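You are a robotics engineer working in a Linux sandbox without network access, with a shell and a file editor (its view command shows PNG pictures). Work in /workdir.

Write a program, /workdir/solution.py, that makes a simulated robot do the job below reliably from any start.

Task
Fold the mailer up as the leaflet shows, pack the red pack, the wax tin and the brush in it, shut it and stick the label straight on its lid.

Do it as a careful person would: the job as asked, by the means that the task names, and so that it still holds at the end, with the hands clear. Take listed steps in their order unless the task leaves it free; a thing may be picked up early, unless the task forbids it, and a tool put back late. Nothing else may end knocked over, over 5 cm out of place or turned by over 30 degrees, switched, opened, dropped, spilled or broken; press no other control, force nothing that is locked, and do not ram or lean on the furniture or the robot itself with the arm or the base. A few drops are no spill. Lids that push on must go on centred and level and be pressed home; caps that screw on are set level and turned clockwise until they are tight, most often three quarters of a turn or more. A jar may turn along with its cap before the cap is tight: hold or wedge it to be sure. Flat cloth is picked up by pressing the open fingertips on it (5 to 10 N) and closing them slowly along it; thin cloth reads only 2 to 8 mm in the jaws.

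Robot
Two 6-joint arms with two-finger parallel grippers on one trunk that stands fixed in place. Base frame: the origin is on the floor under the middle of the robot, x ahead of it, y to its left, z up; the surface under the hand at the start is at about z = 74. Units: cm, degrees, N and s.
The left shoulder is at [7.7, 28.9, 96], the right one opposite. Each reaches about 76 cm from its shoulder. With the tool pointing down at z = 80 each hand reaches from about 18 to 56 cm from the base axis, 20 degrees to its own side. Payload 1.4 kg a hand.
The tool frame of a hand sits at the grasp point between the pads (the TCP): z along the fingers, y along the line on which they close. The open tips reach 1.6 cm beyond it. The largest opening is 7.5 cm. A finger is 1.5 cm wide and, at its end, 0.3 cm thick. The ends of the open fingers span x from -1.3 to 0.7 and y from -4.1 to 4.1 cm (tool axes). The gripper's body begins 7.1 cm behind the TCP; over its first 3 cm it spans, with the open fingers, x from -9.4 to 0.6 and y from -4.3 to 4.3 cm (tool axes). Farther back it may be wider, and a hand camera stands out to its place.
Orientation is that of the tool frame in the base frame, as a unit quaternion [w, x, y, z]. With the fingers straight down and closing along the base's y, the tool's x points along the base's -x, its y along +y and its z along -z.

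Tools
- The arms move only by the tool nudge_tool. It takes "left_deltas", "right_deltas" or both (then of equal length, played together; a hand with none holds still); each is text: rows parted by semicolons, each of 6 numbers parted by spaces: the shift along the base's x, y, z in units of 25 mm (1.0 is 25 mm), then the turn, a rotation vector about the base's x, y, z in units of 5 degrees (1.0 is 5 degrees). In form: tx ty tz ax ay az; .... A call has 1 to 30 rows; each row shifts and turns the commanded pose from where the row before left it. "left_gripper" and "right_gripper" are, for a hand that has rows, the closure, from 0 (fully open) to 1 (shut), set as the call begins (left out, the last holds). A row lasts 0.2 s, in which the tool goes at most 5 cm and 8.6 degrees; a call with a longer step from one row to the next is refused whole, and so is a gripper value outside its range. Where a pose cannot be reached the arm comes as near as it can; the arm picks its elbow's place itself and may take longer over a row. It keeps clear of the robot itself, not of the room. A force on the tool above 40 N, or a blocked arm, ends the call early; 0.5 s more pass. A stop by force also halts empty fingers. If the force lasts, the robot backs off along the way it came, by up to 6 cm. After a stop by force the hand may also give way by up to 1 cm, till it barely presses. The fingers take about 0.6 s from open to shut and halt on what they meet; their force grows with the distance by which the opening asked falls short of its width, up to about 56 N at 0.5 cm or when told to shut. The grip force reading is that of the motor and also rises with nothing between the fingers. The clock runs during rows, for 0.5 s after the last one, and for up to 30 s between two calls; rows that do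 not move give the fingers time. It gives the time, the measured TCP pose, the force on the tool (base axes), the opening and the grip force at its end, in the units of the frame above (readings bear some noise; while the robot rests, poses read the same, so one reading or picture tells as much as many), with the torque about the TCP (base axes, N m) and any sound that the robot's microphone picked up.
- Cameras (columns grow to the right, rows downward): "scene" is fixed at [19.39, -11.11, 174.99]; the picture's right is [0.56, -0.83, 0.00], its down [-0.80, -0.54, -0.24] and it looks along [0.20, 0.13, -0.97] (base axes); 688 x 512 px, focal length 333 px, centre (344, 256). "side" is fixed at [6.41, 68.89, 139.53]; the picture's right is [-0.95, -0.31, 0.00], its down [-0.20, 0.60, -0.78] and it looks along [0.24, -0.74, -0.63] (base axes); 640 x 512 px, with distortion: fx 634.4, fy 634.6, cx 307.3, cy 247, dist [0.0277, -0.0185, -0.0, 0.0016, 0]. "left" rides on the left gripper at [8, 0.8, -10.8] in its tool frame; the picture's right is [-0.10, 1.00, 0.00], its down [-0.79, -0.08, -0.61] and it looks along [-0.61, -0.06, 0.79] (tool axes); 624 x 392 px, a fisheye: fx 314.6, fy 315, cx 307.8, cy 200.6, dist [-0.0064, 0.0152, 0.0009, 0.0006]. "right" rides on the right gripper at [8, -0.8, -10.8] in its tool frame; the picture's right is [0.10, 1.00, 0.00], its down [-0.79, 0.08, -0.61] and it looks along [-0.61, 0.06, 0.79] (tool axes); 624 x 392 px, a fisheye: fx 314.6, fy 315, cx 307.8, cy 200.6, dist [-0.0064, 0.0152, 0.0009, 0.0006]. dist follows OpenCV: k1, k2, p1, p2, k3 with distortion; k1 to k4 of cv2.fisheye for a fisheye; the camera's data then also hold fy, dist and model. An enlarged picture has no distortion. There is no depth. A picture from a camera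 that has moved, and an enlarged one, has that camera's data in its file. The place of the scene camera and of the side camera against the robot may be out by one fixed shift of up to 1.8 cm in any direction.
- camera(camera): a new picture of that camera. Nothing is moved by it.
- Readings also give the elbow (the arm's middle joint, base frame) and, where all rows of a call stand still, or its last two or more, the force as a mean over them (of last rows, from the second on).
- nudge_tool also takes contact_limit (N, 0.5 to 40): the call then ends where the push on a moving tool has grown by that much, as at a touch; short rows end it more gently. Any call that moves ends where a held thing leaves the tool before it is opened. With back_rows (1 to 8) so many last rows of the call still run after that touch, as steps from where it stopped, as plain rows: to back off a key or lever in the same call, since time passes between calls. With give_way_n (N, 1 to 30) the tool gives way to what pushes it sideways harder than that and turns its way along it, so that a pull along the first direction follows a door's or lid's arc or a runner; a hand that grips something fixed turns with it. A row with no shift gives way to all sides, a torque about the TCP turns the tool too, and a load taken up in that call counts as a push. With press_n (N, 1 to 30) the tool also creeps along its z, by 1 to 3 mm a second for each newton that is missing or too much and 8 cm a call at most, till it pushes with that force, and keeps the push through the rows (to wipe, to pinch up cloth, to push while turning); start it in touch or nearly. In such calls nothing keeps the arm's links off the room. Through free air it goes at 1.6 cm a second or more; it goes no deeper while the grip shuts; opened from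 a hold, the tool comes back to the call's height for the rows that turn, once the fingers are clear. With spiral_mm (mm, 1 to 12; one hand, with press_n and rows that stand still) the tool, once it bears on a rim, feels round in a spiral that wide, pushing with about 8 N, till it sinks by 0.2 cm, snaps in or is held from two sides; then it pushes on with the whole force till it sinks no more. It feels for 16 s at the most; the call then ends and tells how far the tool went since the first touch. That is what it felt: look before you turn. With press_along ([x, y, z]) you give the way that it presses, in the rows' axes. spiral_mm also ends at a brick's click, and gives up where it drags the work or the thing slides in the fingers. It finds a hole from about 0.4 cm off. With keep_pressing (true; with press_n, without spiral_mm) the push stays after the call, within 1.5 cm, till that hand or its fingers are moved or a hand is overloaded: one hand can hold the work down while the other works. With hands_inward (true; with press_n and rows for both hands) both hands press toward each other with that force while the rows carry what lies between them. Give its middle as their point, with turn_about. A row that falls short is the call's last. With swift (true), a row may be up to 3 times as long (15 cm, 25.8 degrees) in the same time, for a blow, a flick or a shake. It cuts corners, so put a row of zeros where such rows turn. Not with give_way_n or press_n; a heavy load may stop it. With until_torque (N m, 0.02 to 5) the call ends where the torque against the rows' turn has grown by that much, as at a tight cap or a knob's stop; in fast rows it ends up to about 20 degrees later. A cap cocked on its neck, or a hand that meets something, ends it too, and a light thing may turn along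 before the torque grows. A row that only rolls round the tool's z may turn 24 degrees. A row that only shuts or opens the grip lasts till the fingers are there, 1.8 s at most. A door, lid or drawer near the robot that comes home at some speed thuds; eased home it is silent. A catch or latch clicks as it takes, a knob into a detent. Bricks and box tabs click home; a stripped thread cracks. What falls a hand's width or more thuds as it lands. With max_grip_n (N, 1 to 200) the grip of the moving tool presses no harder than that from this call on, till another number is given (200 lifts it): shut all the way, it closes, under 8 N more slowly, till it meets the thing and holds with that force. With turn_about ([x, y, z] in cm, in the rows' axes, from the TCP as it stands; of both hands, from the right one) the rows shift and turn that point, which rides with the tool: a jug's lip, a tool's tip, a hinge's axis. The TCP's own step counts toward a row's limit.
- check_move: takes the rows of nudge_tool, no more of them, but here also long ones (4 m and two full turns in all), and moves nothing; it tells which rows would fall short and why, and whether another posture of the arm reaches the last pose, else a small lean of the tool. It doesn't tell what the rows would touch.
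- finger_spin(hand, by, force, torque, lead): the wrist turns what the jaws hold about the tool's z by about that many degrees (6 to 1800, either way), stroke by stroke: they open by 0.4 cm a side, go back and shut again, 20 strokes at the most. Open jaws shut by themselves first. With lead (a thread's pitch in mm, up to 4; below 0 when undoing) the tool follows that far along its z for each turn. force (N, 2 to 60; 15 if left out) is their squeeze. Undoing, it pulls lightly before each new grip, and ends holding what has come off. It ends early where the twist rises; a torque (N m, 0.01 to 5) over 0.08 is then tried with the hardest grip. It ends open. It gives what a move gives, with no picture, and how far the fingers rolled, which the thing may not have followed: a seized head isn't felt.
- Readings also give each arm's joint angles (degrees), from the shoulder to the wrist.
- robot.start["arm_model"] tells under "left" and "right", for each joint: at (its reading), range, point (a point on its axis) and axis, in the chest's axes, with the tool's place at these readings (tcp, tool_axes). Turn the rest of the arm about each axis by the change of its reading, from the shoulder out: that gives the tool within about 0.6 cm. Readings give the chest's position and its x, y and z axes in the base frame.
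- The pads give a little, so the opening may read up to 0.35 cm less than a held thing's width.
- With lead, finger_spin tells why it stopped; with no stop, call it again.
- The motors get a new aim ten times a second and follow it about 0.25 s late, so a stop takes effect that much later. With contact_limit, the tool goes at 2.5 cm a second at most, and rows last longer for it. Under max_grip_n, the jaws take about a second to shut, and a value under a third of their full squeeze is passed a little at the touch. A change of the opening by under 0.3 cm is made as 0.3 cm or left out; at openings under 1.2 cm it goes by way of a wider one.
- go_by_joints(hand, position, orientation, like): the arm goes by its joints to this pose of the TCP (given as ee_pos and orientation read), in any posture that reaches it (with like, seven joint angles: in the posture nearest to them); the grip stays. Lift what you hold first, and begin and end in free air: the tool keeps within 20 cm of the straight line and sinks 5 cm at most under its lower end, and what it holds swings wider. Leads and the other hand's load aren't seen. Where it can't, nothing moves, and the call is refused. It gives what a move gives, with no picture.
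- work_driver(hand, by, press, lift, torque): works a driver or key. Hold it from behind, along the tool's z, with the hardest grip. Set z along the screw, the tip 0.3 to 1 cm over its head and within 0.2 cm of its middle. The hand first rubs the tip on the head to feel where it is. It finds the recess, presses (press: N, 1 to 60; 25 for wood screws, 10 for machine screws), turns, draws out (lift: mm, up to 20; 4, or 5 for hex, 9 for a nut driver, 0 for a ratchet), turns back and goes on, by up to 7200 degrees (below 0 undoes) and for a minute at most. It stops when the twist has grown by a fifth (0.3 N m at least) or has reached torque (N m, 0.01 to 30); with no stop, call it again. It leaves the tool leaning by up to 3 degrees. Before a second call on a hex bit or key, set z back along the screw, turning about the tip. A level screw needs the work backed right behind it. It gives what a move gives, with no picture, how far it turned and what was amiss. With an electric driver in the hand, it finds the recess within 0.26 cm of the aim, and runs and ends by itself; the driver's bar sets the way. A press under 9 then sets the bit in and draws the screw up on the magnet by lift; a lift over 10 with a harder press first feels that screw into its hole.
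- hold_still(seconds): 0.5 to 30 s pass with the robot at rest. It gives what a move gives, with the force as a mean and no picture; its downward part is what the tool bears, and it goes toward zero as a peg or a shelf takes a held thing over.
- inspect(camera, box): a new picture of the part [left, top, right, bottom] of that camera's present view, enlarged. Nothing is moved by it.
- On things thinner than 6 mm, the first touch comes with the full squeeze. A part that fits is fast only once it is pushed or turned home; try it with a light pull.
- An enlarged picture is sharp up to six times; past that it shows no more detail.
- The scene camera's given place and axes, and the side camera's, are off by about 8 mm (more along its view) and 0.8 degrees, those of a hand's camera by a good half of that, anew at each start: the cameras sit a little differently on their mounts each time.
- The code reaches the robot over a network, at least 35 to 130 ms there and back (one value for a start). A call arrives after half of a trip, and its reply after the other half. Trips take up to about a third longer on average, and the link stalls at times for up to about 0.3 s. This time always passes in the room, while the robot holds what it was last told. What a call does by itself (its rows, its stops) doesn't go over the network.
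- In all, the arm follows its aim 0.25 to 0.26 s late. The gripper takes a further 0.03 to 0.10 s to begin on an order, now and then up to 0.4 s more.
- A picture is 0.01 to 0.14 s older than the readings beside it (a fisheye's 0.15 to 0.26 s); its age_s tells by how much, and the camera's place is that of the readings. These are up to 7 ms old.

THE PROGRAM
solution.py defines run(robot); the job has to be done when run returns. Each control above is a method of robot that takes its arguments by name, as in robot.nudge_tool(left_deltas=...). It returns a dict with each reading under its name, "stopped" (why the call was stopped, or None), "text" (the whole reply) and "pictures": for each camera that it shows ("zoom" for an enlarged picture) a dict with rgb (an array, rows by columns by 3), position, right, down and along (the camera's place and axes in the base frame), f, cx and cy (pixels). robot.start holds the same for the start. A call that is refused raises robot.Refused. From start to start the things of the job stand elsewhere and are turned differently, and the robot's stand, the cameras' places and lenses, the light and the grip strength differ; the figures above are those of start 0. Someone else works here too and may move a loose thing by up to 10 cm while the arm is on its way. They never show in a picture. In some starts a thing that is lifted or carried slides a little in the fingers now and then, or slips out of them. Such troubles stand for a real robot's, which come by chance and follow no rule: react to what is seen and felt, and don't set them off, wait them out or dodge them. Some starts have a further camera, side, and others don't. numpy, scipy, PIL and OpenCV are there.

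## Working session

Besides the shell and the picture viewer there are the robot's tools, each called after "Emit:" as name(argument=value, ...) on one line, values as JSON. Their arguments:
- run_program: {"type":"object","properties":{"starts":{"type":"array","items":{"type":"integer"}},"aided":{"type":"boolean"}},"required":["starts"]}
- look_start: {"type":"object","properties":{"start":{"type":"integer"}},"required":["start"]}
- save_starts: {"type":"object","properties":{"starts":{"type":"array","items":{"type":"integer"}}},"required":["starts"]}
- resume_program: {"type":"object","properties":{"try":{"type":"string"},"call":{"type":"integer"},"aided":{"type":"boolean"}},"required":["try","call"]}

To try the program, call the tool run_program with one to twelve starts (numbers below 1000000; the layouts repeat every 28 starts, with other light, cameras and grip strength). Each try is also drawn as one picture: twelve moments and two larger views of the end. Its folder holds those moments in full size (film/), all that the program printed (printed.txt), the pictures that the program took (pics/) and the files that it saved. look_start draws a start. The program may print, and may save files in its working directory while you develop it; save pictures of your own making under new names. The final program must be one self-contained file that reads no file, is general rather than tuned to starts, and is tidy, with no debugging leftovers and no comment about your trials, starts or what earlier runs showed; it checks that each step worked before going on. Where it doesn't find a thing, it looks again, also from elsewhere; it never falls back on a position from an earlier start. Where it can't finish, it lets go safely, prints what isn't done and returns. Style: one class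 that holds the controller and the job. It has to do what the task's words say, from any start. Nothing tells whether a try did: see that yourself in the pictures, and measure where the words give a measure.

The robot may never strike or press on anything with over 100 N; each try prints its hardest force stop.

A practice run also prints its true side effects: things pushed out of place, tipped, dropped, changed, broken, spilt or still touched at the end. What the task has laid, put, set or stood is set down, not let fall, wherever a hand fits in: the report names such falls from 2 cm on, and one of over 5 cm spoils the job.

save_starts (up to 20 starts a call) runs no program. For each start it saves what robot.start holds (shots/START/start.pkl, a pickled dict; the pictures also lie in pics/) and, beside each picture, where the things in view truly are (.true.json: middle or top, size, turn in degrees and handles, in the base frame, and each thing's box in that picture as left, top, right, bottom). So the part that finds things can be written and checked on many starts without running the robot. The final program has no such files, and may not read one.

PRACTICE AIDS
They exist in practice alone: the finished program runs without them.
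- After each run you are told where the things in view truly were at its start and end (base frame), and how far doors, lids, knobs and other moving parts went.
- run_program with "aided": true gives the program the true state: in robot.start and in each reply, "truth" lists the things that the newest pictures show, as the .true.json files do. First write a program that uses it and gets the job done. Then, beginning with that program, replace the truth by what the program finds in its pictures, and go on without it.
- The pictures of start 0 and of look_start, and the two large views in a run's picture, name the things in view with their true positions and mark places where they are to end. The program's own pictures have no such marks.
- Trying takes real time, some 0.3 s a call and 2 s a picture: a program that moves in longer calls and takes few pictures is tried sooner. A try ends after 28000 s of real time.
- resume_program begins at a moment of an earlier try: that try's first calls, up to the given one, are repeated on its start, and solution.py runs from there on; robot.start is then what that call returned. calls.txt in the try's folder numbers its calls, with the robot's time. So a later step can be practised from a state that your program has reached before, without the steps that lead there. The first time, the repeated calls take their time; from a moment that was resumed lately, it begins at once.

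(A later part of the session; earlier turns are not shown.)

```bash
cd /workdir; cat src/sight.py; cat src/t2.py
```

```text
GRID = np.stack(np.meshgrid(np.arange(12, 78, 0.5), np.arange(-52, 66, 0.5), TABLE, indexing="ij"), -1)[:, :, 0]


def sample(image, pixels):
    return ndimage.map_coordinates(image, [pixels[..., 1], pixels[..., 0]], order=1, mode="constant")


def fill(image, pixels, value=1):
    cv2.fillPoly(image, [np.round(np.clip(pixels, -5000, 5000) * 16).astype(np.int32)], value, shift=4)
    return image


def make_view(picture, camera, hidden=()):
    """A picture with its colours measured against the table's, and `card`: 1 on cardboard, -1 off it, 0 where unsure."""
    rgb = cv2.GaussianBlur(picture["rgb"].astype(np.float32), (0, 0), 0.8) + 8
    some = rgb[::4, ::4].reshape(-1, 3)
    plain = some[np.ptp(np.log(some), axis=1) < 0.24]
    plain = plain[plain[:, 1] > max(70, 0.5 * np.percentile(some[:, 0], 95))]
    red, green, blue = np.moveaxis(rgb / (np.median(plain, 0) if len(plain) > 100 else np.percentile(some[:, 0], 95)), 2, 0)
    card = np.clip(np.log(red / blue) / 0.23 - 1, -1, 1)
    sure = (np.abs(np.log(red * blue / green ** 2) + 0.1) < 0.35) & (red > np.where(card > 0, 0.2, 0.55))
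    view = SimpleNamespace(picture=picture, camera=camera, red=red, green=green, blue=blue, maps={},
                           card=(card * sure).astype(np.float32), seen=(rgb.max(2) > 16).astype(np.float32))
    for points in hidden:
        view.seen[solid_mask(view, points) > 0] = 0
    view.card *= np.maximum(view.seen, card > 0)
    return view


@lru_cache(None)
def panel_rim(name):
    """Points around a panel of the flat blank, each followed by one just outside, one farther along and one above."""
    outline = PANELS[name].outline
    if cv2.contourArea(outline.astype(np.float32), True) < 0:
        outline = outline[::-1]
    rim = []
    for a, b in zip(outline, np.roll(outline, -1, 0)):
        along = np.r_[unit(b - a), 0]
        for point in np.linspace(a, b, int(np.linalg.norm(b - a) / 0.6) + 1, endpoint=False):
            rim.append(np.r_[point, CARD / 2] + CARD / 2 * np.array([0 * UP, np.cross(along, UP), along, UP]))
    return np.array(rim)


def mailer_rims(folds):
    return np.vstack([carry(panel_frame(name, folds), panel_rim(name)) for name in PANELS])


def mailer_mask(view, pixels):
    mask = np.zeros(view.card.shape, np.uint8)
    for outline in np.split(pixels, np.cumsum([len(panel_rim(name)) for name in PANELS])[:-1]):
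        fill(mask, outline)
    return mask


def covered(evidence, mask):
    return cv2.mean(evidence, mask)[0] * cv2.countNonZero(mask)


def pixel_size(view, point):
    return np.linalg.norm(point - view.camera[:3, 3]) / view.picture["f"]


def mailer_score(views, frame, rims):
    """Square centimetres of cardboard, less those of other things, that the mailer would cover in the views."""
    points = carry(frame, rims[:, 0])
    return sum(covered(view.card, mailer_mask(view, project(view.picture, view.camera, points))) * pixel_size(view, frame[:3, 3]) ** 2
               for view in views)


def find_edges(view, camera, rims, reach):
    """For the rim points on the silhouette, how many pixels farther out the cardboard really ends."""
    pixels = project(view.picture, camera, rims)
    out, along, above = np.moveaxis(pixels[:, 1:] - pixels[:, :1], 1, 0)
    normals = unit(along[:, ::-1] * (1, -1))
    normals *= np.sign((normals * out).sum(1))[:, None]
    facing = np.sign(((rims[:, 3] - rims[:, 0]) * (camera[:3, 3] - rims[:, 0])).sum(1))
    pixels = pixels[:, 0] + above * facing[:, None]
    mask = mailer_mask(view, pixels).astype(np.float32)
    chosen = np.flatnonzero((sample(1 - mask, pixels[:, None] + normals[:, None] * vec(3, 6)[:, None]).min(1) > 0.9)
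                            & (sample(mask, pixels - 4 * normals) > 0.9))
    offsets = np.arange(-reach - 4, reach + 4.1, 0.5)
    profiles = sample(view.card, pixels[chosen, None] + normals[chosen, None] * offsets[:, None])
    windows = np.lib.stride_tricks.sliding_window_view(profiles, 17, axis=1)
    strength = np.minimum(windows[..., :4].mean(2), -windows[..., -4:].mean(2)) + 0.25 * (windows[..., 6] - windows[..., 10])
    best = (strength - 0.1 * np.abs(offsets[8:-8]) / reach).argmax(1)
    found = strength.max(1) > 0.6
    windows = windows[np.arange(len(best)), best][found]
    high, low = windows[:, :3].mean(1), windows[:, -3:].mean(1)
    misses = offsets[best[found]] - 0.25 + 0.5 * (windows.sum(1) - 17 * low) / np.maximum(high - low, 0.5)
    telling = (np.abs(profiles[:, [0, -1]]).min(1) > 0.5) | found
    return chosen[found], normals[chosen[found]], misses, telling.sum()


def fit_outline(views, model, spread, reaches=(1.2, 0.8, 0.5, 0.3, 0.25)):
    """Fit the terms of `model(view, terms)`, which gives a camera pose and rim points, to the cardboard's edges."""
    terms, prior = np.zeros(len(spread)), np.diag(np.asarray(spread, float) ** -2)
    for reach in reaches:
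        slopes, misses, telling = [], [], 0
        for view in views:
            camera, rims = model(view, terms)
            size = pixel_size(view, rims[:60, 0].mean(0))
            chosen, normals, miss, count = find_edges(view, camera, rims, max(2, round(reach / size)))
            models = [model(view, terms + step) for step in np.vstack([0 * terms, 0.01 * np.eye(len(terms))])]
            across = np.array([(project(view.picture, camera, rims[chosen, 0]) * normals).sum(1) for camera, rims in models])
            slopes.append((across[1:] - across[0]).T / 0.01 * size)
            misses.append(miss * size)
            telling += count
        slopes, misses, step = np.vstack(slopes), np.concatenate(misses), 0 * terms
        for _ in range(5):
            weighted = slopes.T / (1 + ((misses - slopes @ step) / (reach / 3)) ** 2) / 0.15 ** 2
            step = np.linalg.solve(weighted @ slopes + prior, weighted @ misses - prior @ terms)
        terms = terms + step
    return SimpleNamespace(terms=terms, weight=weighted @ slopes, count=len(misses), share=len(misses) / max(telling, 1))


def place_camera(view, rims, doubt):
    """Where a camera must be to see the mailer as it does, with its aim in doubt by some degrees."""
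    points, outside = rims[::4, 0], rims[::4, 0] + 8 * (rims[::4, 1] - rims[::4, 0])
    free = sample(mailer_mask(view, project(view.picture, view.camera, rims[:, 0])), project(view.picture, view.camera, outside)) == 0
    pairs = np.array([points + 0.6 * (points - outside), points - 0.6 * (points - outside)])[:, free]
    soft = cv2.GaussianBlur(view.card, (0, 0), 3)
    steps = np.linspace(-doubt, doubt, 2 * int(min(doubt + 2, 6)) + 1)
    cameras = [view.camera @ pose(rotation=turn(angles)) for angles in block(steps, steps, steps[::2])]
    start = max(cameras, key=lambda camera: vec(1, -1) @ sample(soft, project(view.picture, camera, pairs)).sum(1))
    fit = fit_outline([view], lambda view, terms: (shifted(start, terms), rims), np.repeat([1.2, doubt / 2], 3), (1.5, 1.2, 0.8, 0.5, 0.3, 0.25))
    fit.camera = shifted(start, fit.terms)
    return fit


def find_fingertips(pictures, mount):
    """Pixels of the two open fingertips, which stay put in all pictures of a hand's camera."""
    brightness = np.percentile([picture["rgb"][..., 0] for picture in pictures], 70, axis=0)
    tips = []
    for left, top in project(pictures[0], mount, FINGER_ENDS).astype(int) - 20:
        patch = cv2.resize(brightness[top:top + 40, left:left + 40], None, fx=4, fy=4)
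        dark = np.argwhere(patch <= (patch[0].mean() + np.percentile(patch, 3)) / 2)
        tips.append((dark[dark[:, 0] < dark[0, 0] + 8].mean(0)[::-1] + 0.5) / 4 - 0.5 + (left, top))
    return np.array(tips)


def climb(score, start, steps, rounds=4):
    """Pattern search for the terms with the highest score."""
    terms, steps = np.array(start, float), np.diag(steps).astype(float)
    best = score(terms)
    while rounds:
        trials = terms + np.vstack([steps, -steps])
        scores = [score(trial) for trial in trials]
        if max(scores) > best:
            terms, best = trials[np.argmax(scores)], max(scores)
        else:
            steps, rounds = steps / 2, rounds - 1
    return terms, best


def evidence(view, name):
    """For each pixel, from -1 to 1, how much it looks like the named thing; 0 where it is hidden."""
    if name not in view.maps:
        redness, warmth = np.log(view.red / view.green), np.log(view.red / view.blue)
        dark = np.minimum((0.5 - np.maximum(view.red, view.green)) / 0.08, (redness + 0.3) / 0.1)
        likeness = {
            "red pack": lambda: np.minimum((redness - 0.55) / 0.2, (redness - 0.7 * warmth) / 0.1),
            "wax tin": lambda: np.minimum((-redness - 0.28) / 0.12, (warmth - redness) / 0.06),
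            "brush": lambda: np.minimum(np.maximum(dark, (redness - 0.3) / 0.05), (0.2 + 0.6 * warmth - redness) / 0.1),
            "label feeder": lambda: np.where(view.green > 1.15, 0, dark + 0.6),
            "label": lambda: np.minimum((view.blue - 0.8) / 0.2, (0.3 - warmth) / 0.2),
            "leaflet": lambda: (warmth - 0.07) / 0.05 * (view.red > 0.5),
            "table": lambda: np.minimum((0.15 - np.abs(warmth) - np.abs(redness)) / 0.05, (view.green - 0.55) / 0.1),
        }[name]()
        view.maps[name] = (np.clip(likeness, -1, 1) * view.seen).astype(np.float32)
    return view.maps[name]


def top_view(views, name, height):
    """The share of the views in which each place of GRID, at this height, looks like the named thing."""
    found, seen = 0, 0.3
    for view in views:
        points = GRID + UP * height
        pixels = project(view.picture, view.camera, points)
        rays = view.camera[:3, 3] - points
        weight = sample(view.seen, pixels) * unit(rays)[..., 2] ** 2 * (rays @ view.camera[:3, 2] < 0)
        found, seen = found + weight * (sample(evidence(view, name), pixels) + 1) / 2, seen + weight
    return found / seen


def solid_mask(view, points):
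    mask = np.zeros(view.card.shape, np.uint8)
    points = points[unit(points - view.camera[:3, 3]) @ view.camera[:3, 2] > 0.25]
    if len(points) < 3:
        return mask
    return fill(mask, cv2.convexHull(project(view.picture, view.camera, points).astype(np.float32))[:, 0])


def fit_solid(views, name, places, floor=0.0):
    """The best of the places for a loose thing, refined, and the share of its picture there that looks like it."""
    points = solid_points(name) + UP * floor

    def score(place, maps=lambda view: evidence(view, name)):
        return sum(covered(maps(view), solid_mask(view, carry(on_table(*place), points))) for view in views)

    place, best = climb(score, max(places, key=score), (1, 1, 10), 5)
    return on_table(*place), (1 + best / score(place, lambda view: view.seen)) / 2 if best else 0.0


def find_thing(views, name, allowed=True, floor=0.0):
    """Where a loose thing stands, or None."""
    size = SOLIDS[name].max(0)
    found = top_view(views, name, size[2] - 0.3 + floor)
    radius = np.linalg.norm(block(*[np.arange(-12, 12.1, 0.5)] * 2, 0), axis=1).reshape(49, 49)
    inside = radius < size[1]
    around = ndimage.percentile_filter(found, 75 if size[0] > 5 else 97, footprint=np.abs(radius - 1.2 * size[0] - 1.2) < 0.25)
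    score = (cv2.filter2D(found, -1, inside / inside.sum()) - around) * allowed
    if score.max() < 0.12:
        return None
    middle = GRID[np.unravel_index(score.argmax(), score.shape)]
    views = sorted(views, key=lambda view: -covered(view.seen * (evidence(view, name) > 0), solid_mask(view, SOLIDS[name] + middle)))
    frame, share = fit_solid(views[:3], name, block(*middle[:2], np.arange(-90, 90, 20)), floor)
    return frame if share > 0.4 else None


def find_leaflet(views, box):
    """Where the leaflet stands behind the blank."""
    for view in views:
        evidence(view, "leaflet")[mailer_mask(view, project(view.picture, view.camera, carry(box, mailer_rims({})[:, 0]))) > 0] = -1
    return fit_solid(views, "leaflet", block(box[0, 3] + np.arange(28, 50, 5), np.arange(-24, 25, 8), (-20, 0, 20)))[0]


def robot_cover(arm, tool, own):
    """Clouds of points whose hulls cover what an arm hides, from its own camera or from another."""
    fingers = [part.points for part in hand_parts(arm.side, round(arm.width, 1))[:6]]
    clouds = [carry(tool, (points[:, None] + block((0, 0.4), (-0.25, 0.4), (0, 0.3)) * vec(1, np.sign(points[:, 1].mean()), 1)).reshape(-1, 3))
              for points in fingers]
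    clouds.append(carry(tool, block((-9.4, -4, 0.6), np.linspace(-7.5, 7.5, 5), (-9, -5))))
    if not own:
        spikes = unit(block(*[(-1, 0, 1)] * 3))
        clouds += [ball[:3] + spikes * (ball[3] + 1) for ball in np.vstack([arm_balls(arm, arm.angles), hand_balls(tool)[8:]])]
    return clouds + [block((4, 16.7), arm.side * (y + vec(0, 2.5, 5)), (79.2, 86.2)) for y in range(0, 42, 4)]
from lib import *
ims=[]
for s in (1,14,17,16):
    R=recs('94_%d'%s); d=R[-1]; G=d['box']@inverse(d['tbox']); st=pickle.load(open(rundir('94_%d'%s)+'/start.pkl','rb')); V=[]
    for r in R[-9:]:
        v=mk(r); V.append(v)
        if r['name'] in HANDS:
            a=make_arm(st,r['name']); a.width=7.5; S=pickle.load(open(glob.glob(rundir('94_%d'%s)+'/state*.pkl')[0],'rb'))['arms'][r['name']]
            v.seen*=make_view(v.picture,v.camera,robot_cover(a,v.camera@inverse(shifted(S.mount,S.errors[6:12])),True)).seen
    t=time.time(); F={}
    for n in SOLIDS:
        f=F[n]=find_thing(V,n) if n!='leaflet' else find_leaflet([V[3],V[7]],d['box']); T=d['truth'].get(n) or d['truth']['mailer leaflet']
        print(s,n,None if f is None else place_of(inverse(G@on_table(*T['centre'][:2],T['yaw']+90))@f),'%.1f'%(time.time()-t),T if n=='leaflet' else '')
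    for v in (V[3],V[5],V[7]):
        im=(v.picture['rgb']*(.5+.5*v.seen[...,None])).astype(np.uint8)
        for n,f in F.items():
            if f is not None: cv2.drawContours(im,cv2.findContours(solid_mask(v,carry(f,solid_points(n))),0,1)[0],-1,(255,0,255))
        ims.append(im)
    ims.append(cv2.resize((top_view(V,'table',0)[::-1,::-1]*255).astype(np.uint8),(624,392)))
show(ims,4,.55)
```

```bash
cd /workdir; cat dev/prim.py
```

```text
TIP=(-.25,0,1.55)
def O(arm,yaw=0,pitch=0,roll=0): return Rz(-arm.side*yaw)@Rx(-arm.side*roll)@Ry(-pitch)@DOWN
def cs(a): return np.cos(np.radians(a)),np.sin(np.radians(a))
UP=vec(0,0,1)
class X(Dbg):
    def P(s,p,R,tip=TIP): return s.T(p,R,tip)
    def obstacles(s,arm):
        o=s.left if arm is s.right else s.right; folds={n[7:]:t['now'] for n,t in s.things.items() if 'now' in t}
        A=[balls(block((15.5,13,10,7,4),np.arange(-42,42,2),(80.2,82.7,85.2)),2),balls(block(6,(-30,30),(88,92,96)),7.5),arm_balls(o,o.angles),hand_balls(s.where(o))]
        A+=[balls(carry(s.box@panel_frame(n,folds),panel_points(n)),.15) for n in PANELS]
        A+=[balls(block((-2,0,2),(-2,0,2),0)+s.things[n]['centre'],1.2) for n in ('red pack','wax tin','brush') if n in s.things]
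        t=s.things.get('label feeder',dict(centre=(43.4,39.3,77.7),yaw=-87)); A+=[balls(carry(pose(t['centre'],Rz(t['yaw'])),block(*[np.linspace(-5,5,6)]*2,(-2,0,2.7))),1.2)]
        return np.vstack(A)
    def travel(s,*a,**k):
        for i in range(3):
            try: return Base.travel(s,*a,**k)
            except Trouble as e:
                print('RETRY',str(e)[-80:])
                if i==2: raise
    def jaws(s,arm,w,**k): s.move({arm.name:s.aimed(arm)},push={arm.name:arm.push},grip={arm.name:w},**{'rest':5,**k})
    def up(s,arm,dz=6):
        if arm.push.any(): s.go(arm,pose((0,0,.7))@s.aimed(arm),speed=3)
        s.go(arm,pose((0,0,dz))@s.aimed(arm))
    def park(s,arm):
        s.up(arm,max(1,88-s.aimed(arm)[2,3])); s.go(arm,s.P((-4,arm.side*20,20),O(arm,60,35)),grip=0,max_grip_n=200)
    def see(s,tag,*c):
        s.tr(tag,*(c or ('side',))); s.box=s.true_box
    def hold(s,arm,p,R,h=9,F=16):
        s.go(arm,[s.P((*p,h),R),s.P((*p,1.5),R)],grip=0,max_grip_n=200); s.go(arm,s.P((*p,.5),R),push=(0,0,-F),speed=3)
    def ang(s,name,*cams):
        for c in cams or ('side','left','right','scene'):
            s.cam(c); t=s.fresh.get('mailer '+name)
            if t: return t['now']
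    def pinch(s,arm,H,out,L,R,by=40,F=18,N=8):
        H,out=np.array(H,float),np.array(out,float); ax=np.cross(out,UP); w=min(7.5,L+1.6); k=-np.sign(R[:,1]@out)
        low=.5 if R[2,0]<-.03 else -.25
        ti,to=vec(low,k*w/2,1.6),vec(low,-k*w/2,1.6); mid=H+out*(L/2+.1)
        P=lambda z,t,tip:s.P(mid-out*k*tip[1]+UP*z,turn(-ax*t)@R,tip)
        Z=lambda tip:carry(inverse(s.box)@s.where(arm),tip)
        s.go(arm,[P(4,7,to),P(.6,7,to)],grip=w,max_grip_n=200,within=.25)
        s.go(arm,P(-.2,7,to),push=-UP*6,speed=3); zo=Z(to)[2]
        s.go(arm,P(.1,-1,ti),push=-UP*6,speed=3); zi=Z(ti)[2]
        t=np.degrees((zi-zo)/L)+.3
        s.go(arm,P(zi-.1,t,ti),push=-UP*F,speed=3)
        s.jaws(arm,L-1.5,max_grip_n=N,rest=6); o='pinch zo %.2f zi %.2f w%.2f'%(zo,zi,arm.width)
        G=s.aimed(arm); Q=carry(G,(low,k*arm.width/2,1.6))
        s.go(arm,[about(Q,s.box[:3,:3]@ax*a)@G for a in np.linspace(0,by,int(by/7)+2)[1:]],push=(0,0,-F),speed=12,rest=0)
        ok=arm.width>L-1.3; s.tr(o+' w%.2f'%arm.width,arm.name)
        s.jaws(arm,7.5,max_grip_n=200); s.up(arm,2); s.go(arm,P(6,0,to)); return ok
    def go(s,arm,path,speed=12,push=None,grip=None,**k):
        w=arm.width if grip is None else grip; obs={'plate':block((16.5,13,9,5),np.arange(-42,42,1.5),(79.2,81,83,85,86.2))}
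        for n in ('red pack','wax tin','brush'):
            if n in s.things: obs[n]=block((-2,0,2),(-2,0,2),.9)+s.things[n]['centre']
        for T in path if isinstance(path,list) else [path]:
            c={n:clearance(arm.side,T,w,p) for n,p in obs.items()}; c['table']=hand_corners(arm.side,T,w,4)[:,2].min()-TABLE
            bad={n:round(v,1) for n,v in c.items() if v<.4}
            if bad: print('NEAR',s.n,arm.name,bad); break
        if max(solve(arm,T,arm.aim)[0][2] for T in (path if isinstance(path,list) else [path]))>142: print('TIGHT',s.n)
        s.move({arm.name:path},speed=speed,push=None if push is None else {arm.name:s.box[:3,:3]@np.array(push,float)},grip=None if grip is None else {arm.name:grip},**k)
    def lever(s,arm,H,out,L,R,a0,by=55,F=14,N=8,steps=5):
        H,out=np.array(H,float),np.array(out,float); ax=np.cross(out,UP); k=-np.sign(R[:,1]@out)
        low=.5 if R[2,0]<-.03 else -.25; x=max(L*cs(a0)[0]+.7-7.5,-L-.3)
        P=lambda z,t,w:s.P(H+out*x+UP*z,turn(ax*t)@R,(low,k*w/2,1.6))
        s.go(arm,[P(L*cs(a0)[1]+2,0,7.5),P(L*cs(a0)[1]+.8,0,7.5)],grip=7.5,max_grip_n=200,within=.25)
        s.go(arm,P(.8,0,7.5),speed=6,rest=0); s.go(arm,P(.1,0,7.5),push=-UP*F,speed=3)
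        q=arm.aim
        for top in range(20,by+1,3):
            q,m=solve(arm,P(.1,top+4,3),q)
            if m>.1: break
        s.jaws(arm,6.3,max_grip_n=N); o='lever %d w %.1f'%(top,arm.width)
        for t in np.linspace(0,top,steps+1)[1:]:
            s.go(arm,P(.1,t,arm.width-.7),grip=max(0,arm.width-1.5),push=-UP*F,rest=0); o+=' %.1f'%arm.width
        s.tr(o,arm.name); w=arm.width
        s.go(arm,P(.5,top,w)); s.go(arm,P(.8,top,5),grip=5,max_grip_n=200); s.go(arm,[P(3,top/2,7.5),P(L+2,0,7.5)],grip=7.5)
    def slide(s,arm,x,y,yaw,at=(2,0),h=9):
        R=O(arm,40,20); s.go(arm,[s.P((*at,h),R),s.P((*at,1.5),R)],grip=7.5,max_grip_n=200); s.go(arm,s.P((*at,.45),R),push=-UP*8,speed=3)
        s.box=pose((x,y,TABLE),Rz(yaw)); s.go(arm,s.P((*at,.45),R),push=-UP*8,speed=5); s.up(arm,h)
    def grip_fold(s,arm,H,out,R,r=4,by=60,hold=8):
        H,out=np.array(H,float),np.array(out,float); ax=np.cross(out,UP)
        P=lambda t,z=r,x=0:s.box@about(H,ax*t)@inverse(s.box)@s.P(H+UP*z+out*x,R)
        s.go(arm,[P(0,8.5,1),P(0,r,1)],grip=6,max_grip_n=200,within=.25); s.go(arm,P(0),grip=0,max_grip_n=25,rest=5)
        q=arm.aim
        for top in range(20,by+1,2):
            q,m=solve(arm,P(top+3),q)
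            if m>.1: break
        path=[P(t) for t in np.linspace(0,top,6)]
        s.go(arm,path,speed=5,push=-UP*3); s.robot.hold_still(seconds=hold); s.tr('grip_fold %d w%.2f'%(top,arm.width),arm.name)
        s.go(arm,path[::-1],speed=8); s.jaws(arm,4,max_grip_n=200); s.go(arm,P(0,8.5))
    def hold_front(s,arm,v=4.5,t=-12):
        P=lambda z:s.box@about(vec(-5.65,0,.15),(0,t,0))@inverse(s.box)@s.P((-5.65,arm.side*v,z),O(arm,90,35))
        s.go(arm,P(9),grip=4,max_grip_n=200,within=.25); s.go(arm,P(3.2)); s.jaws(arm,0,max_grip_n=30); s.go(arm,P(3.2),push=-UP*3)
    def let_go(s,arm,w=3.5,h=8):
        s.go(arm,s.where(arm)); s.jaws(arm,w,max_grip_n=200); s.up(arm,h)
    def air_ear(s,arm):
        sd=arm.side; R=O(arm,90,40); w=4.6; tip=(-1,np.sign(R[0,1])*w/2,1.55); P=lambda u,v,z=2.6:s.P((u,sd*v,z),R,tip)
        s.go(arm,[P(-8.5,11.8,10),P(-8.5,11.8)],grip=w,max_grip_n=200,within=.3)
        s.go(arm,[P(-5,11.8),P(-3.2,11.2),P(-2.7,9.5),P(-3,7.8),P(-3.3,6.9)],speed=5); s.tr('ear swept',arm.name)
        s.jaws(arm,0,max_grip_n=20); s.tr('ear pinched %.2f'%arm.width,arm.name)
        s.jaws(arm,w,max_grip_n=200); s.go(arm,[P(-2.9,9),P(-2.9,11.2),P(-2.9,11.2,10)],speed=8)
    def raise_back(s,arm,t0,t1,p1,e0=80,e1=75,then=None):
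        ear=arm.name+' back ear'; F=lambda t,e:panel_frame(ear,{'back wall':t,ear:e})
        G=inverse(F(t1,90))@inverse(s.box)@s.P(carry(F(t1,90),(8.4,arm.side*11.9,.15)),O(arm,0,p1))
        P=lambda t,e:s.box@F(t,e)@G
        s.go(arm,P(t0,e0)@pose((0,0,-5)),grip=4,within=.25,max_grip_n=200); s.go(arm,P(t0,e0),speed=6); s.jaws(arm,0); then and then()
        s.go(arm,[P(*a) for a in np.linspace((t0,e0),(t1,e1),7)[1:]],speed=4,push=-UP*3); s.tr('raised %.2f'%arm.width,'side','scene')
    def back_off(s,arm,w=3.5,d=5):
        s.go(arm,s.where(arm)); s.jaws(arm,w,max_grip_n=200); s.go(arm,s.aimed(arm)@pose((0,0,-d)))
    def roll_over(s,arm):
        sd=arm.side; cams=('side',arm.name)
        P=lambda v,z,roll,w=0,p=30:s.P((0,sd*v,z),O(arm,0,p,roll),(.3,sd*w/2,1.55))
        o=s.left if sd<0 else s.right; G=s.aimed(o)
        s.go(arm,[P(24.5,8,42,0,10),P(24.5,1.2,42,0,10)],grip=0,within=.25)
        s.go(o,s.box@about(vec(0,-sd*10,0),(sd*9,0,0))@inverse(s.box)@G,speed=3); s.tr('tilted',*cams); print(s.things['mailer %s inner wall'%arm.name]['centre'])
        s.go(arm,[P(20.5,1.4,42,0,10),P(20.3,3.5,42,0,10)],speed=5); s.tr('under',*cams)
        s.go(o,G,push=-UP*8)
        s.go(arm,[P(18,7.3,42,0,12),P(14.5,9.9,38,0,25)],speed=5); s.tr('scooped',*cams)
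        s.go(arm,[P(10,10.8,35),P(7,10,30),P(5.5,8,25)],speed=5); s.tr('pushed',*cams)
        s.go(arm,[P(8,11,30),P(13,13,35),P(19,14,35)]); s.tr('rest',*cams)
    def tuck_in(s,arm):
        sd=arm.side; cams=('side',arm.name); w=5
        P=lambda v,z,roll,w=0,p=32:s.P((0,sd*v,z),O(arm,0,p,roll),(.3,sd*w/2,1.55))
        s.go(arm,[P(20,11,35,w),P(19,6,35,w)],grip=w,within=.25)
        s.go(arm,[P(13.5,7.5,35,w),P(11.2,6.3,30,w),P(10.2,4.6,22,w)],speed=5); s.tr('over',*cams); s.see('',arm.name)
        s.go(arm,P(10,4.4,0,w),speed=5); s.tr('down',*cams)
        for w,z in ((4,3.4),(3,2.7),(2,2.2),(0,2)):
            s.go(arm,P(10,z,0,max(w,1)),speed=5,grip=w,max_grip_n=25,rest=4)
        s.tr('w%.2f'%arm.width,*cams)
        for r in (12,-6,0):
            s.go(arm,P(10,2,r,1),speed=3,rest=4); s.tr('r%d w%.2f'%(r,arm.width),arm.name)
        s.jaws(arm,4,max_grip_n=200); s.tr('open',*cams)
    def flatten(s,arm,H,out,L,R):
        H,out=np.array(H,float),np.array(out,float); r=L-1.4; P=lambda x,z:s.P(H+out*x+UP*(z+.75*abs(R[2,0])),R)
        s.go(arm,[P(3.2,L+2),P(3.2,r)],grip=0,within=.3)
        path=[P(r*cs(a)[0],.4+r*cs(a)[1]) for a in np.linspace(90,178,6)]
        s.go(arm,path,speed=5); s.go(arm,path[-1],push=-UP*8,rest=6); s.tr('flat',arm.name); s.go(arm,path[::-1]+[P(3,r),P(3,L+2)])
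    def sweep(s,arm,H,out,L,R0,R1,a0=15,a1=175,w=0):
        H,out=np.array(H,float),np.array(out,float); mix=lambda t:turn(turn_of(R1@R0.T)*np.clip(t,0,1))@R0
        tip=vec(-.25,np.sign(R0[:,1]@out)*w/2,1.55); r=L-1.5; P=lambda x,z,R:s.P(H+out*x+UP*(z+.75*abs(R[2,0])+.3*abs(R[2,1])),R,tip)
        pts=[(L+1.2,.4),(L-.7,.5)]+[(L*cs(a)[0]-.8,L*cs(a)[1]-.5) for a in (20,35,50,65,78)]
        s.go(arm,[P(pts[0][0],L+2,R0),P(*pts[0],R0)],grip=w,within=.2)
        path=[P(*p,R0) for p in pts[1:]]+[P(-.6,r,mix(.5))]
        path+=[P(r*cs(a)[0],.5+r*cs(a)[1],R1) for a in np.linspace(110,a1,5)]
        s.go(arm,path,speed=5)
        s.show('swept',[arm.name],tip); s.tr('swept',arm.name); s.go(arm,path[:-6:-1]+[P(3,r,R1),P(3,L+2,R1)])
    def fe(s,side): print(' FE BE',*[carry(inverse(s.true_box),s.things['mailer %s %s ear'%(side,n)]['centre']) for n in('front','back')])
    def both_ears(s,arm,p=30,u=.9):
        P=lambda u,z:s.P((u,arm.side*9.35,z),O(arm,0,p)); cams=('side',arm.name)
        s.go(arm,P(u-2,9),grip=3.5,max_grip_n=200,within=.25); s.go(arm,P(u,2.4),speed=6,within=.2)
        s.jaws(arm,0,max_grip_n=8,rest=8); s.tr('both %.2f'%arm.width,*cams); s.fe(arm.name)
        for z,F in((1.9,5),(1.4,8),(1.1,10)):
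            s.go(arm,P(u,z),push=-UP*F,speed=3); s.tr('drag',*cams); s.fe(arm.name); s.show('',[arm.name])
        s.jaws(arm,0,max_grip_n=200)
    def urge(s,arm,T,most=16,**k):
        F=-arm.push[2]
        for _ in range(6):
            s.go(arm,T,push=-UP*F,speed=4,**k); short=s.where(arm)[2,3]-T[2,3]
            if abs(short)<.35 or (F>=most and short>0) or (F<=0 and short<0): break
            F=np.clip(F+np.clip(3*short,-5,3),0,most)
        return 'F%.0f e%.1f'%(F,short)
def need(b,name,lo):
    a=b.things['mailer '+name]['now']
    if a<lo: raise Trouble('%s %s'%(name,a))
def hold_top(b,arm):
    P=lambda z:b.P((5.65,arm.side*4.5,z),O(arm,90,35))
    b.travel(arm,P(25),4,max_grip_n=200,within=.25); b.go(arm,P(19.8)); b.jaws(arm,0); b.go(arm,P(19.6),push=-UP*7,speed=3)
def wing(s,arm,p=55,keep=False):
    sd=arm.side; R=O(arm,90,p); w=5.4; tip=(-.5,np.sign(R[0,1])*w/2*-1,1.55); P=lambda u,v,z=11.8:s.P((u,sd*v,z),R,tip)
    s.travel(arm,P(8.5,12),w,max_grip_n=200,within=.3)
    s.go(arm,[P(4.5,12),P(2.1,11.3),P(1.5,9),P(2,7.2),P(2.9,6.3)],speed=5); s.tr('swept',arm.name,'side','scene')
    s.jaws(arm,0,max_grip_n=40); s.tr('pinched %.2f'%arm.width,arm.name,'side','scene')
    if keep: s.go(arm,s.aimed(arm),push=-UP*4); keep(); s.go(arm,s.aimed(arm))
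    s.jaws(arm,w,max_grip_n=200); s.go(arm,[P(2.5,8.5),P(2.5,12)],speed=8); s.tr('rest',arm.name,'side','scene')
def tuck(s,arm,v=2):
    sd=arm.side; R=O(arm,90,35); w=7.5; tip=(-.2,np.sign(R[0,1])*w/2*-1,1.55); P=lambda u,z:s.P((u,sd*v,17.1+z),R,tip); cams=(arm.name,'side','scene')
    G=s.aimed(arm); A=lambda t:s.box@about(vec(5.65,0,17.1),(0,-t,0))@inverse(s.box)@G; q=arm.aim
    for top in range(20,81,3):
        q,m=solve(arm,A(top+3),q)
        if m>.1 or q[2]>138: break
    s.go(arm,[A(t) for t in np.linspace(0,top,8)],speed=6); s.tr('bent %d'%top,*cams)
    s.go(arm,[A(t) for t in np.linspace(top,top/2,4)],speed=8); s.back_off(arm,3,5); s.tr('free',*cams); s.save('bent')
    Q=lambda a,r=3.4:P(5.65-r*cs(a)[1]+.5*cs(a)[0],r*cs(a)[0]+.6*cs(a)[1])
    s.travel(arm,P(5.3,5),w,max_grip_n=200,within=.3)
    for a in (40,65,90,115,135):
        m=s.guide(arm,[Q(a)]); s.tr('a%d %s %s'%(a,arm.push,m),*cams)
    s.go(arm,[P(2.3,0),P(2.5,5)],speed=8); s.tr('rest',*cams)
def shut(s,arm,other,th=114,d=3.3):
    cams=(arm.name,'side','scene'); R=O(arm,90,32); w=2*d*cs(th/2)[0]+.4; tip=(.3,-np.sign(R[0,1])*w/2,1.55)
    P=lambda t,e=th:s.P(carry(panel_frame('tuck flap',{'back wall':90,'lid':t,'tuck flap':e}),(22.6+d,arm.side*.5,0)),Ry(-max(0,t-33))@R,tip)
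    s.travel(arm,P(0,5),w,within=.3)
    for e in (60,98):
        m=s.guide(arm,[P(0,e-20),P(0,e)]); s.tr('e%d %s %.1f'%(e,arm.push,m),*cams)
    s.back_off(other,5.4,7); s.see('alone',other.name,*cams); s.save('alone')
    s.guide(arm,[P(0)]); s.tr('roof',*cams)
    for t in (20,35,50,60,70):
        m=s.guide(arm,[P(t-7),P(t)]); s.tr('t%d %s %.1f'%(t,arm.push,m),*cams)
    s.save('in'); s.go(arm,s.where(arm)); s.jaws(arm,6); s.up(arm,5); s.see('free',*cams)
    need(s,'tuck flap',88)
    Q=lambda z:s.P((-2.5,0,z),O(arm,30,20))
    s.travel(arm,Q(15),0); s.go(arm,Q(6.8),speed=4)
    for F in (4,10): s.go(arm,Q(6.6),push=-UP*F); s.tr('F%d'%F,*cams)
    s.up(arm,8); s.see('free',*cams)
```

```bash
cd /workdir; cat dev/dbg.py; cat dev/v.py dev/f.py dev/lay.py dev/dry.py; cat src/e.py; ls runs | tail -70 | tr '\n' ' '; nproc
```

```text
import pickle, glob
np.set_printoptions(precision=2,suppress=True,linewidth=200)
DOWN=np.diag([-1.,1,-1])
def Rx(a): return turn([a,0,0])
def Ry(a): return turn([0,a,0])
def Rz(a): return turn([0,0,a])
class Dbg(Base):
    told={}
    def __init__(s,robot,resume=None):
        Base.__init__(s,robot); s.n=0; s.cams=dict(robot.start.get('pictures',{})); s.things={}
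        class W:
            def __getattr__(w,k):
                f=getattr(robot,k)
                if k in('start','Refused'): return f
                def g(**a):
                    s.n+=1; r=f(**a)
                    for l in r['text'].split('\n'):
                        if re.search('sound|heard|click|thud|micro|crack',l): print('SOUND',s.n,l[:100])
                    return r
                return g
        s.robot=W()
        if resume:
            f=open(glob.glob('/workdir/runs/%s*/states.pkl'%resume[0])[0],'rb')
            while f.peek(1):
                d=pickle.load(f)
                if d['n']<=resume[1]: last=d
            s.__dict__.update(last); s.n=resume[1]; s.left,s.right=s.arms.values(); s.take(robot.start)
            for a in s.arms.values(): a.__dict__.setdefault('trim',np.zeros(6))
        else:
            C=pickle.load(open('/workdir/dev/calib.pkl','rb'))
            for h,a in s.arms.items(): a.errors=C.get((tuple(robot.start['left_ee_pos']),h),a.errors)
            s.note(robot.start); s.take(robot.start)
    def save(s,name):
        print('SAVE',name,'call',s.n)
    def send(s,*a,**k):
        try: Base.send(s,*a,**k)
        finally:
            with open('states.pkl','ab') as f: pickle.dump({k:v for k,v in s.__dict__.items() if k not in('robot','cams','reply')},f)
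    def note(s,r):
        s.fresh={t['name']:t for t in r.get('truth') or []}; s.things.update(s.fresh)
        m=s.things.get('mailer')
        if 'mailer' in s.fresh: s.true_box=pose([*m['centre'][:2],TABLE],Rz(m['yaw']+90))
        elif all('mailer %s wall top'%h in s.fresh for h in HANDS):
            a,c=[np.array(s.fresh['mailer %s wall top'%h]['centre']) for h in HANDS]; d=a-c
            if min(a[2],c[2])>80: s.true_box=pose([*(a+c)[:2]/2,TABLE],Rz(np.degrees(np.arctan2(-d[0],d[1]))))
    def T(s,p,R,tip=(0,0,1.6)): return s.box@pose(np.array(p,float)-R@np.array(tip,float),R)
    def show(s,tag,hs=HANDS,tip=(0,0,1.6)):
        for h in hs:
            a=s.arms[h]; d=difference(s.where(a),s.aimed(a))
            print(tag,h[0],carry(inverse(s.box)@s.where(a),tip),'e',d[:3],'F',s.reply[h+'_force'],a.width)
    def cam(s,c):
        r=s.robot.camera(camera=c); s.cams[c]=r['pictures'][c]; s.note(r); return s.cams[c]
    def zoom(s,c,P,rad):
        P=carry(s.box,P); p=s.cams[c]; q=project(p,camera_pose(p),P); k=rad*p['f']/np.linalg.norm(P-p['position']); h,w=p['rgb'].shape[:2]
        b=[max(0,q[0]-k),max(0,q[1]-k*h/w),min(w,q[0]+k),min(h,q[1]+k*h/w)]
        r=s.robot.inspect(camera=c,box=[int(x) for x in b]); s.note(r); return r['pictures']['zoom']
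    def tr(s,tag,*cams):
        F={}
        for c in cams: s.cam(c); F.update(s.fresh)
        m=F.get('mailer')
        print(tag,s.n,*(['(%.1f %.1f %.1f y%d t%d)'%(*m['centre'][:2],m['centre'][2]-74,m['yaw']+90,m['tilt'])] if m else []),*[''.join(w[0] for w in n.split()[1:]).upper()+'=%.0f'%x['now'] for n,x in sorted(F.items()) if abs(x.get('now',0)-s.told.get(n,0))>1.4 and not s.told.update({n:x['now']})])

def run(robot):
    try: go(robot)
    except Exception as e:
        import traceback; print('TROUBLE',repr(e)[:200],[(f.name,f.lineno) for f in traceback.extract_tb(e.__traceback__)[1:4]],traceback.extract_tb(e.__traceback__)[1].line[:90])
#!/usr/bin/env python3
# v.py [run] [pattern] [n] [scale] [from] [to] -> tmp/a.png
import sys,glob
from u import *
a=sys.argv[1:]+[None]*6
runs=sorted(glob.glob('/workdir/runs/*'),key=lambda r:int(r.split('/')[-1].split('_')[0]))
run=runs[-1] if a[0] in(None,'l') else [r for r in runs if int(r.split('/')[-1].split('_')[0])==int(a[0])][0]
fs=[f for f in sorted(glob.glob(run+'/pics/*.png')) if '/000_' not in f and any(k in f.split('/')[-1] for k in (a[1] or '_').split(','))]
fs=fs[int(a[4] or 0):int(a[5]) if a[5] else None]
print(run,[f.split('/')[-1][:-4] for f in fs])
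ims=[]
for f in fs:
    im=np.array(Image.open(f).convert('RGB')); cv2.putText(im,f.split('/')[-1][:-4],(5,25),0,.9,(255,255,0),2); ims.append(im)
mont(ims,'/workdir/tmp/a.png',int(a[2] or 3),float(a[3] or 1))
#!/usr/bin/env python3
# f.py [run_prefix] : the two end views of a run -> tmp/a.png
import sys,glob
from PIL import Image
runs=sorted(glob.glob('/workdir/runs/%s*'%(sys.argv[1] if sys.argv[1:] else '')))
im=Image.open(runs[-1]+'/film.png'); im.crop((0,im.height-400,im.width,im.height)).save('/workdir/tmp/a.png')
import json,glob,numpy as np
def truth(s):
    T={}
    for f in glob.glob('/workdir/shots/%d/pics/*.true.json'%s):
        d=json.load(open(f)); d=d if isinstance(d,list) else d.get('things',d)
        for t in d: T[t['name']]=t
    return T
import sys,pickle,importlib.util,io,contextlib
import numpy as np
sp=importlib.util.spec_from_file_location('s','/workdir/solution.py');S=importlib.util.module_from_spec(sp);sp.loader.exec_module(S)
from core0 import *
class Mock:
    class Refused(Exception): pass
    def __init__(s,n):
        s.start=pickle.load(open(f'/workdir/shots/{n}/start.pkl','rb')); s.d=dict(s.start); s.n=0
        s.K={h:Kin(s.start,h) for h in H}; s.q={h:s.K[h].at for h in H}
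    def nudge_tool(s,**k):
        s.n+=1; s.d=dict(s.d)
        for h in H:
            if h+'_deltas' not in k: continue
            p=np.array(s.d[h+'_ee_pos']);R=qR(s.d[h+'_orientation']); worst=(99,)
            for r in k[h+'_deltas'].split(';'):
                r=np.array(r.split(),float); p=p+r[:3]*2.5; R=rv(r[3:]*5)@R
                q,e,m=s.K[h].ik(p,R,s.q[h]); s.q[h]=q
                if m-e*20<worst[0]: worst=(m-e*20,q,p)
            if worst[0]<2: print('call',s.n,h,'LIMIT',worst,file=sys.stderr)
            s.d[h+'_ee_pos']=p; s.d[h+'_orientation']=np.roll(Rot.from_matrix(R).as_quat(),1); s.d[h+'_joint angles']=np.insert(q,2,0)
        return s.d
    def camera(s,camera): s.n+=1; return s.d
    def hold_still(s,seconds): s.n+=1; return s.d
    def inspect(s,camera,box): s.n+=1; return dict(s.d,pictures={'zoom':s.start['pictures']['scene']})
m=Mock(sys.argv[1])
with contextlib.redirect_stdout(io.StringIO()): S.run(m)
print('calls',m.n)
def go(robot):
    s=Dev(robot); t=time.time()
    s.calibrate(); print(s.n,place_of(s.box),place_of(s.tbox),time.time()-t); s.save()
    for a in s.arms.values():
        print(a.errors[[*range(9),12,13,14]])
        s.view(a.name)
        for x,y,yaw in((34,22,70),(44,32,0),(40,8,0)):
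            s.travel(a,pose((x,y*a.side,95),lean(a,yaw,10))); s.view(a.name)
        s.park(a)
    s.view('scene'); s.save()
034_start11 035_start11 036_start11 037_start11 038_start11 039_start11 040_start11 041_start11 042_start11 043_start11 044_start11 045_start11 046_start11 047_start11 048_start11 049_start11 050_start11 051_start11 052_start11 053_start11 054_start11 055_start12 055_start3 056_start11 057_start11 058_start11 059_start11 060_start11 061_start11 062_start11 063_start11 064_start11 065_start11 066_start11 067_start11 068_start11 069_start11 070_start11 071_start11 072_start11 073_start11 074_start11 075_start11 076_start11 076_start4 076_start5 077_start11 078_start11 079_start11 080_start11 081_start11 082_start11 083_start11 084_start11 085_start11 086_start11 087_start11 088_start11 089_start11 090_start11 091_start11 092_start1 092_start14 092_start17 092_start9 093_start1 094_start1 094_start14 094_start16 094_start17 2
```

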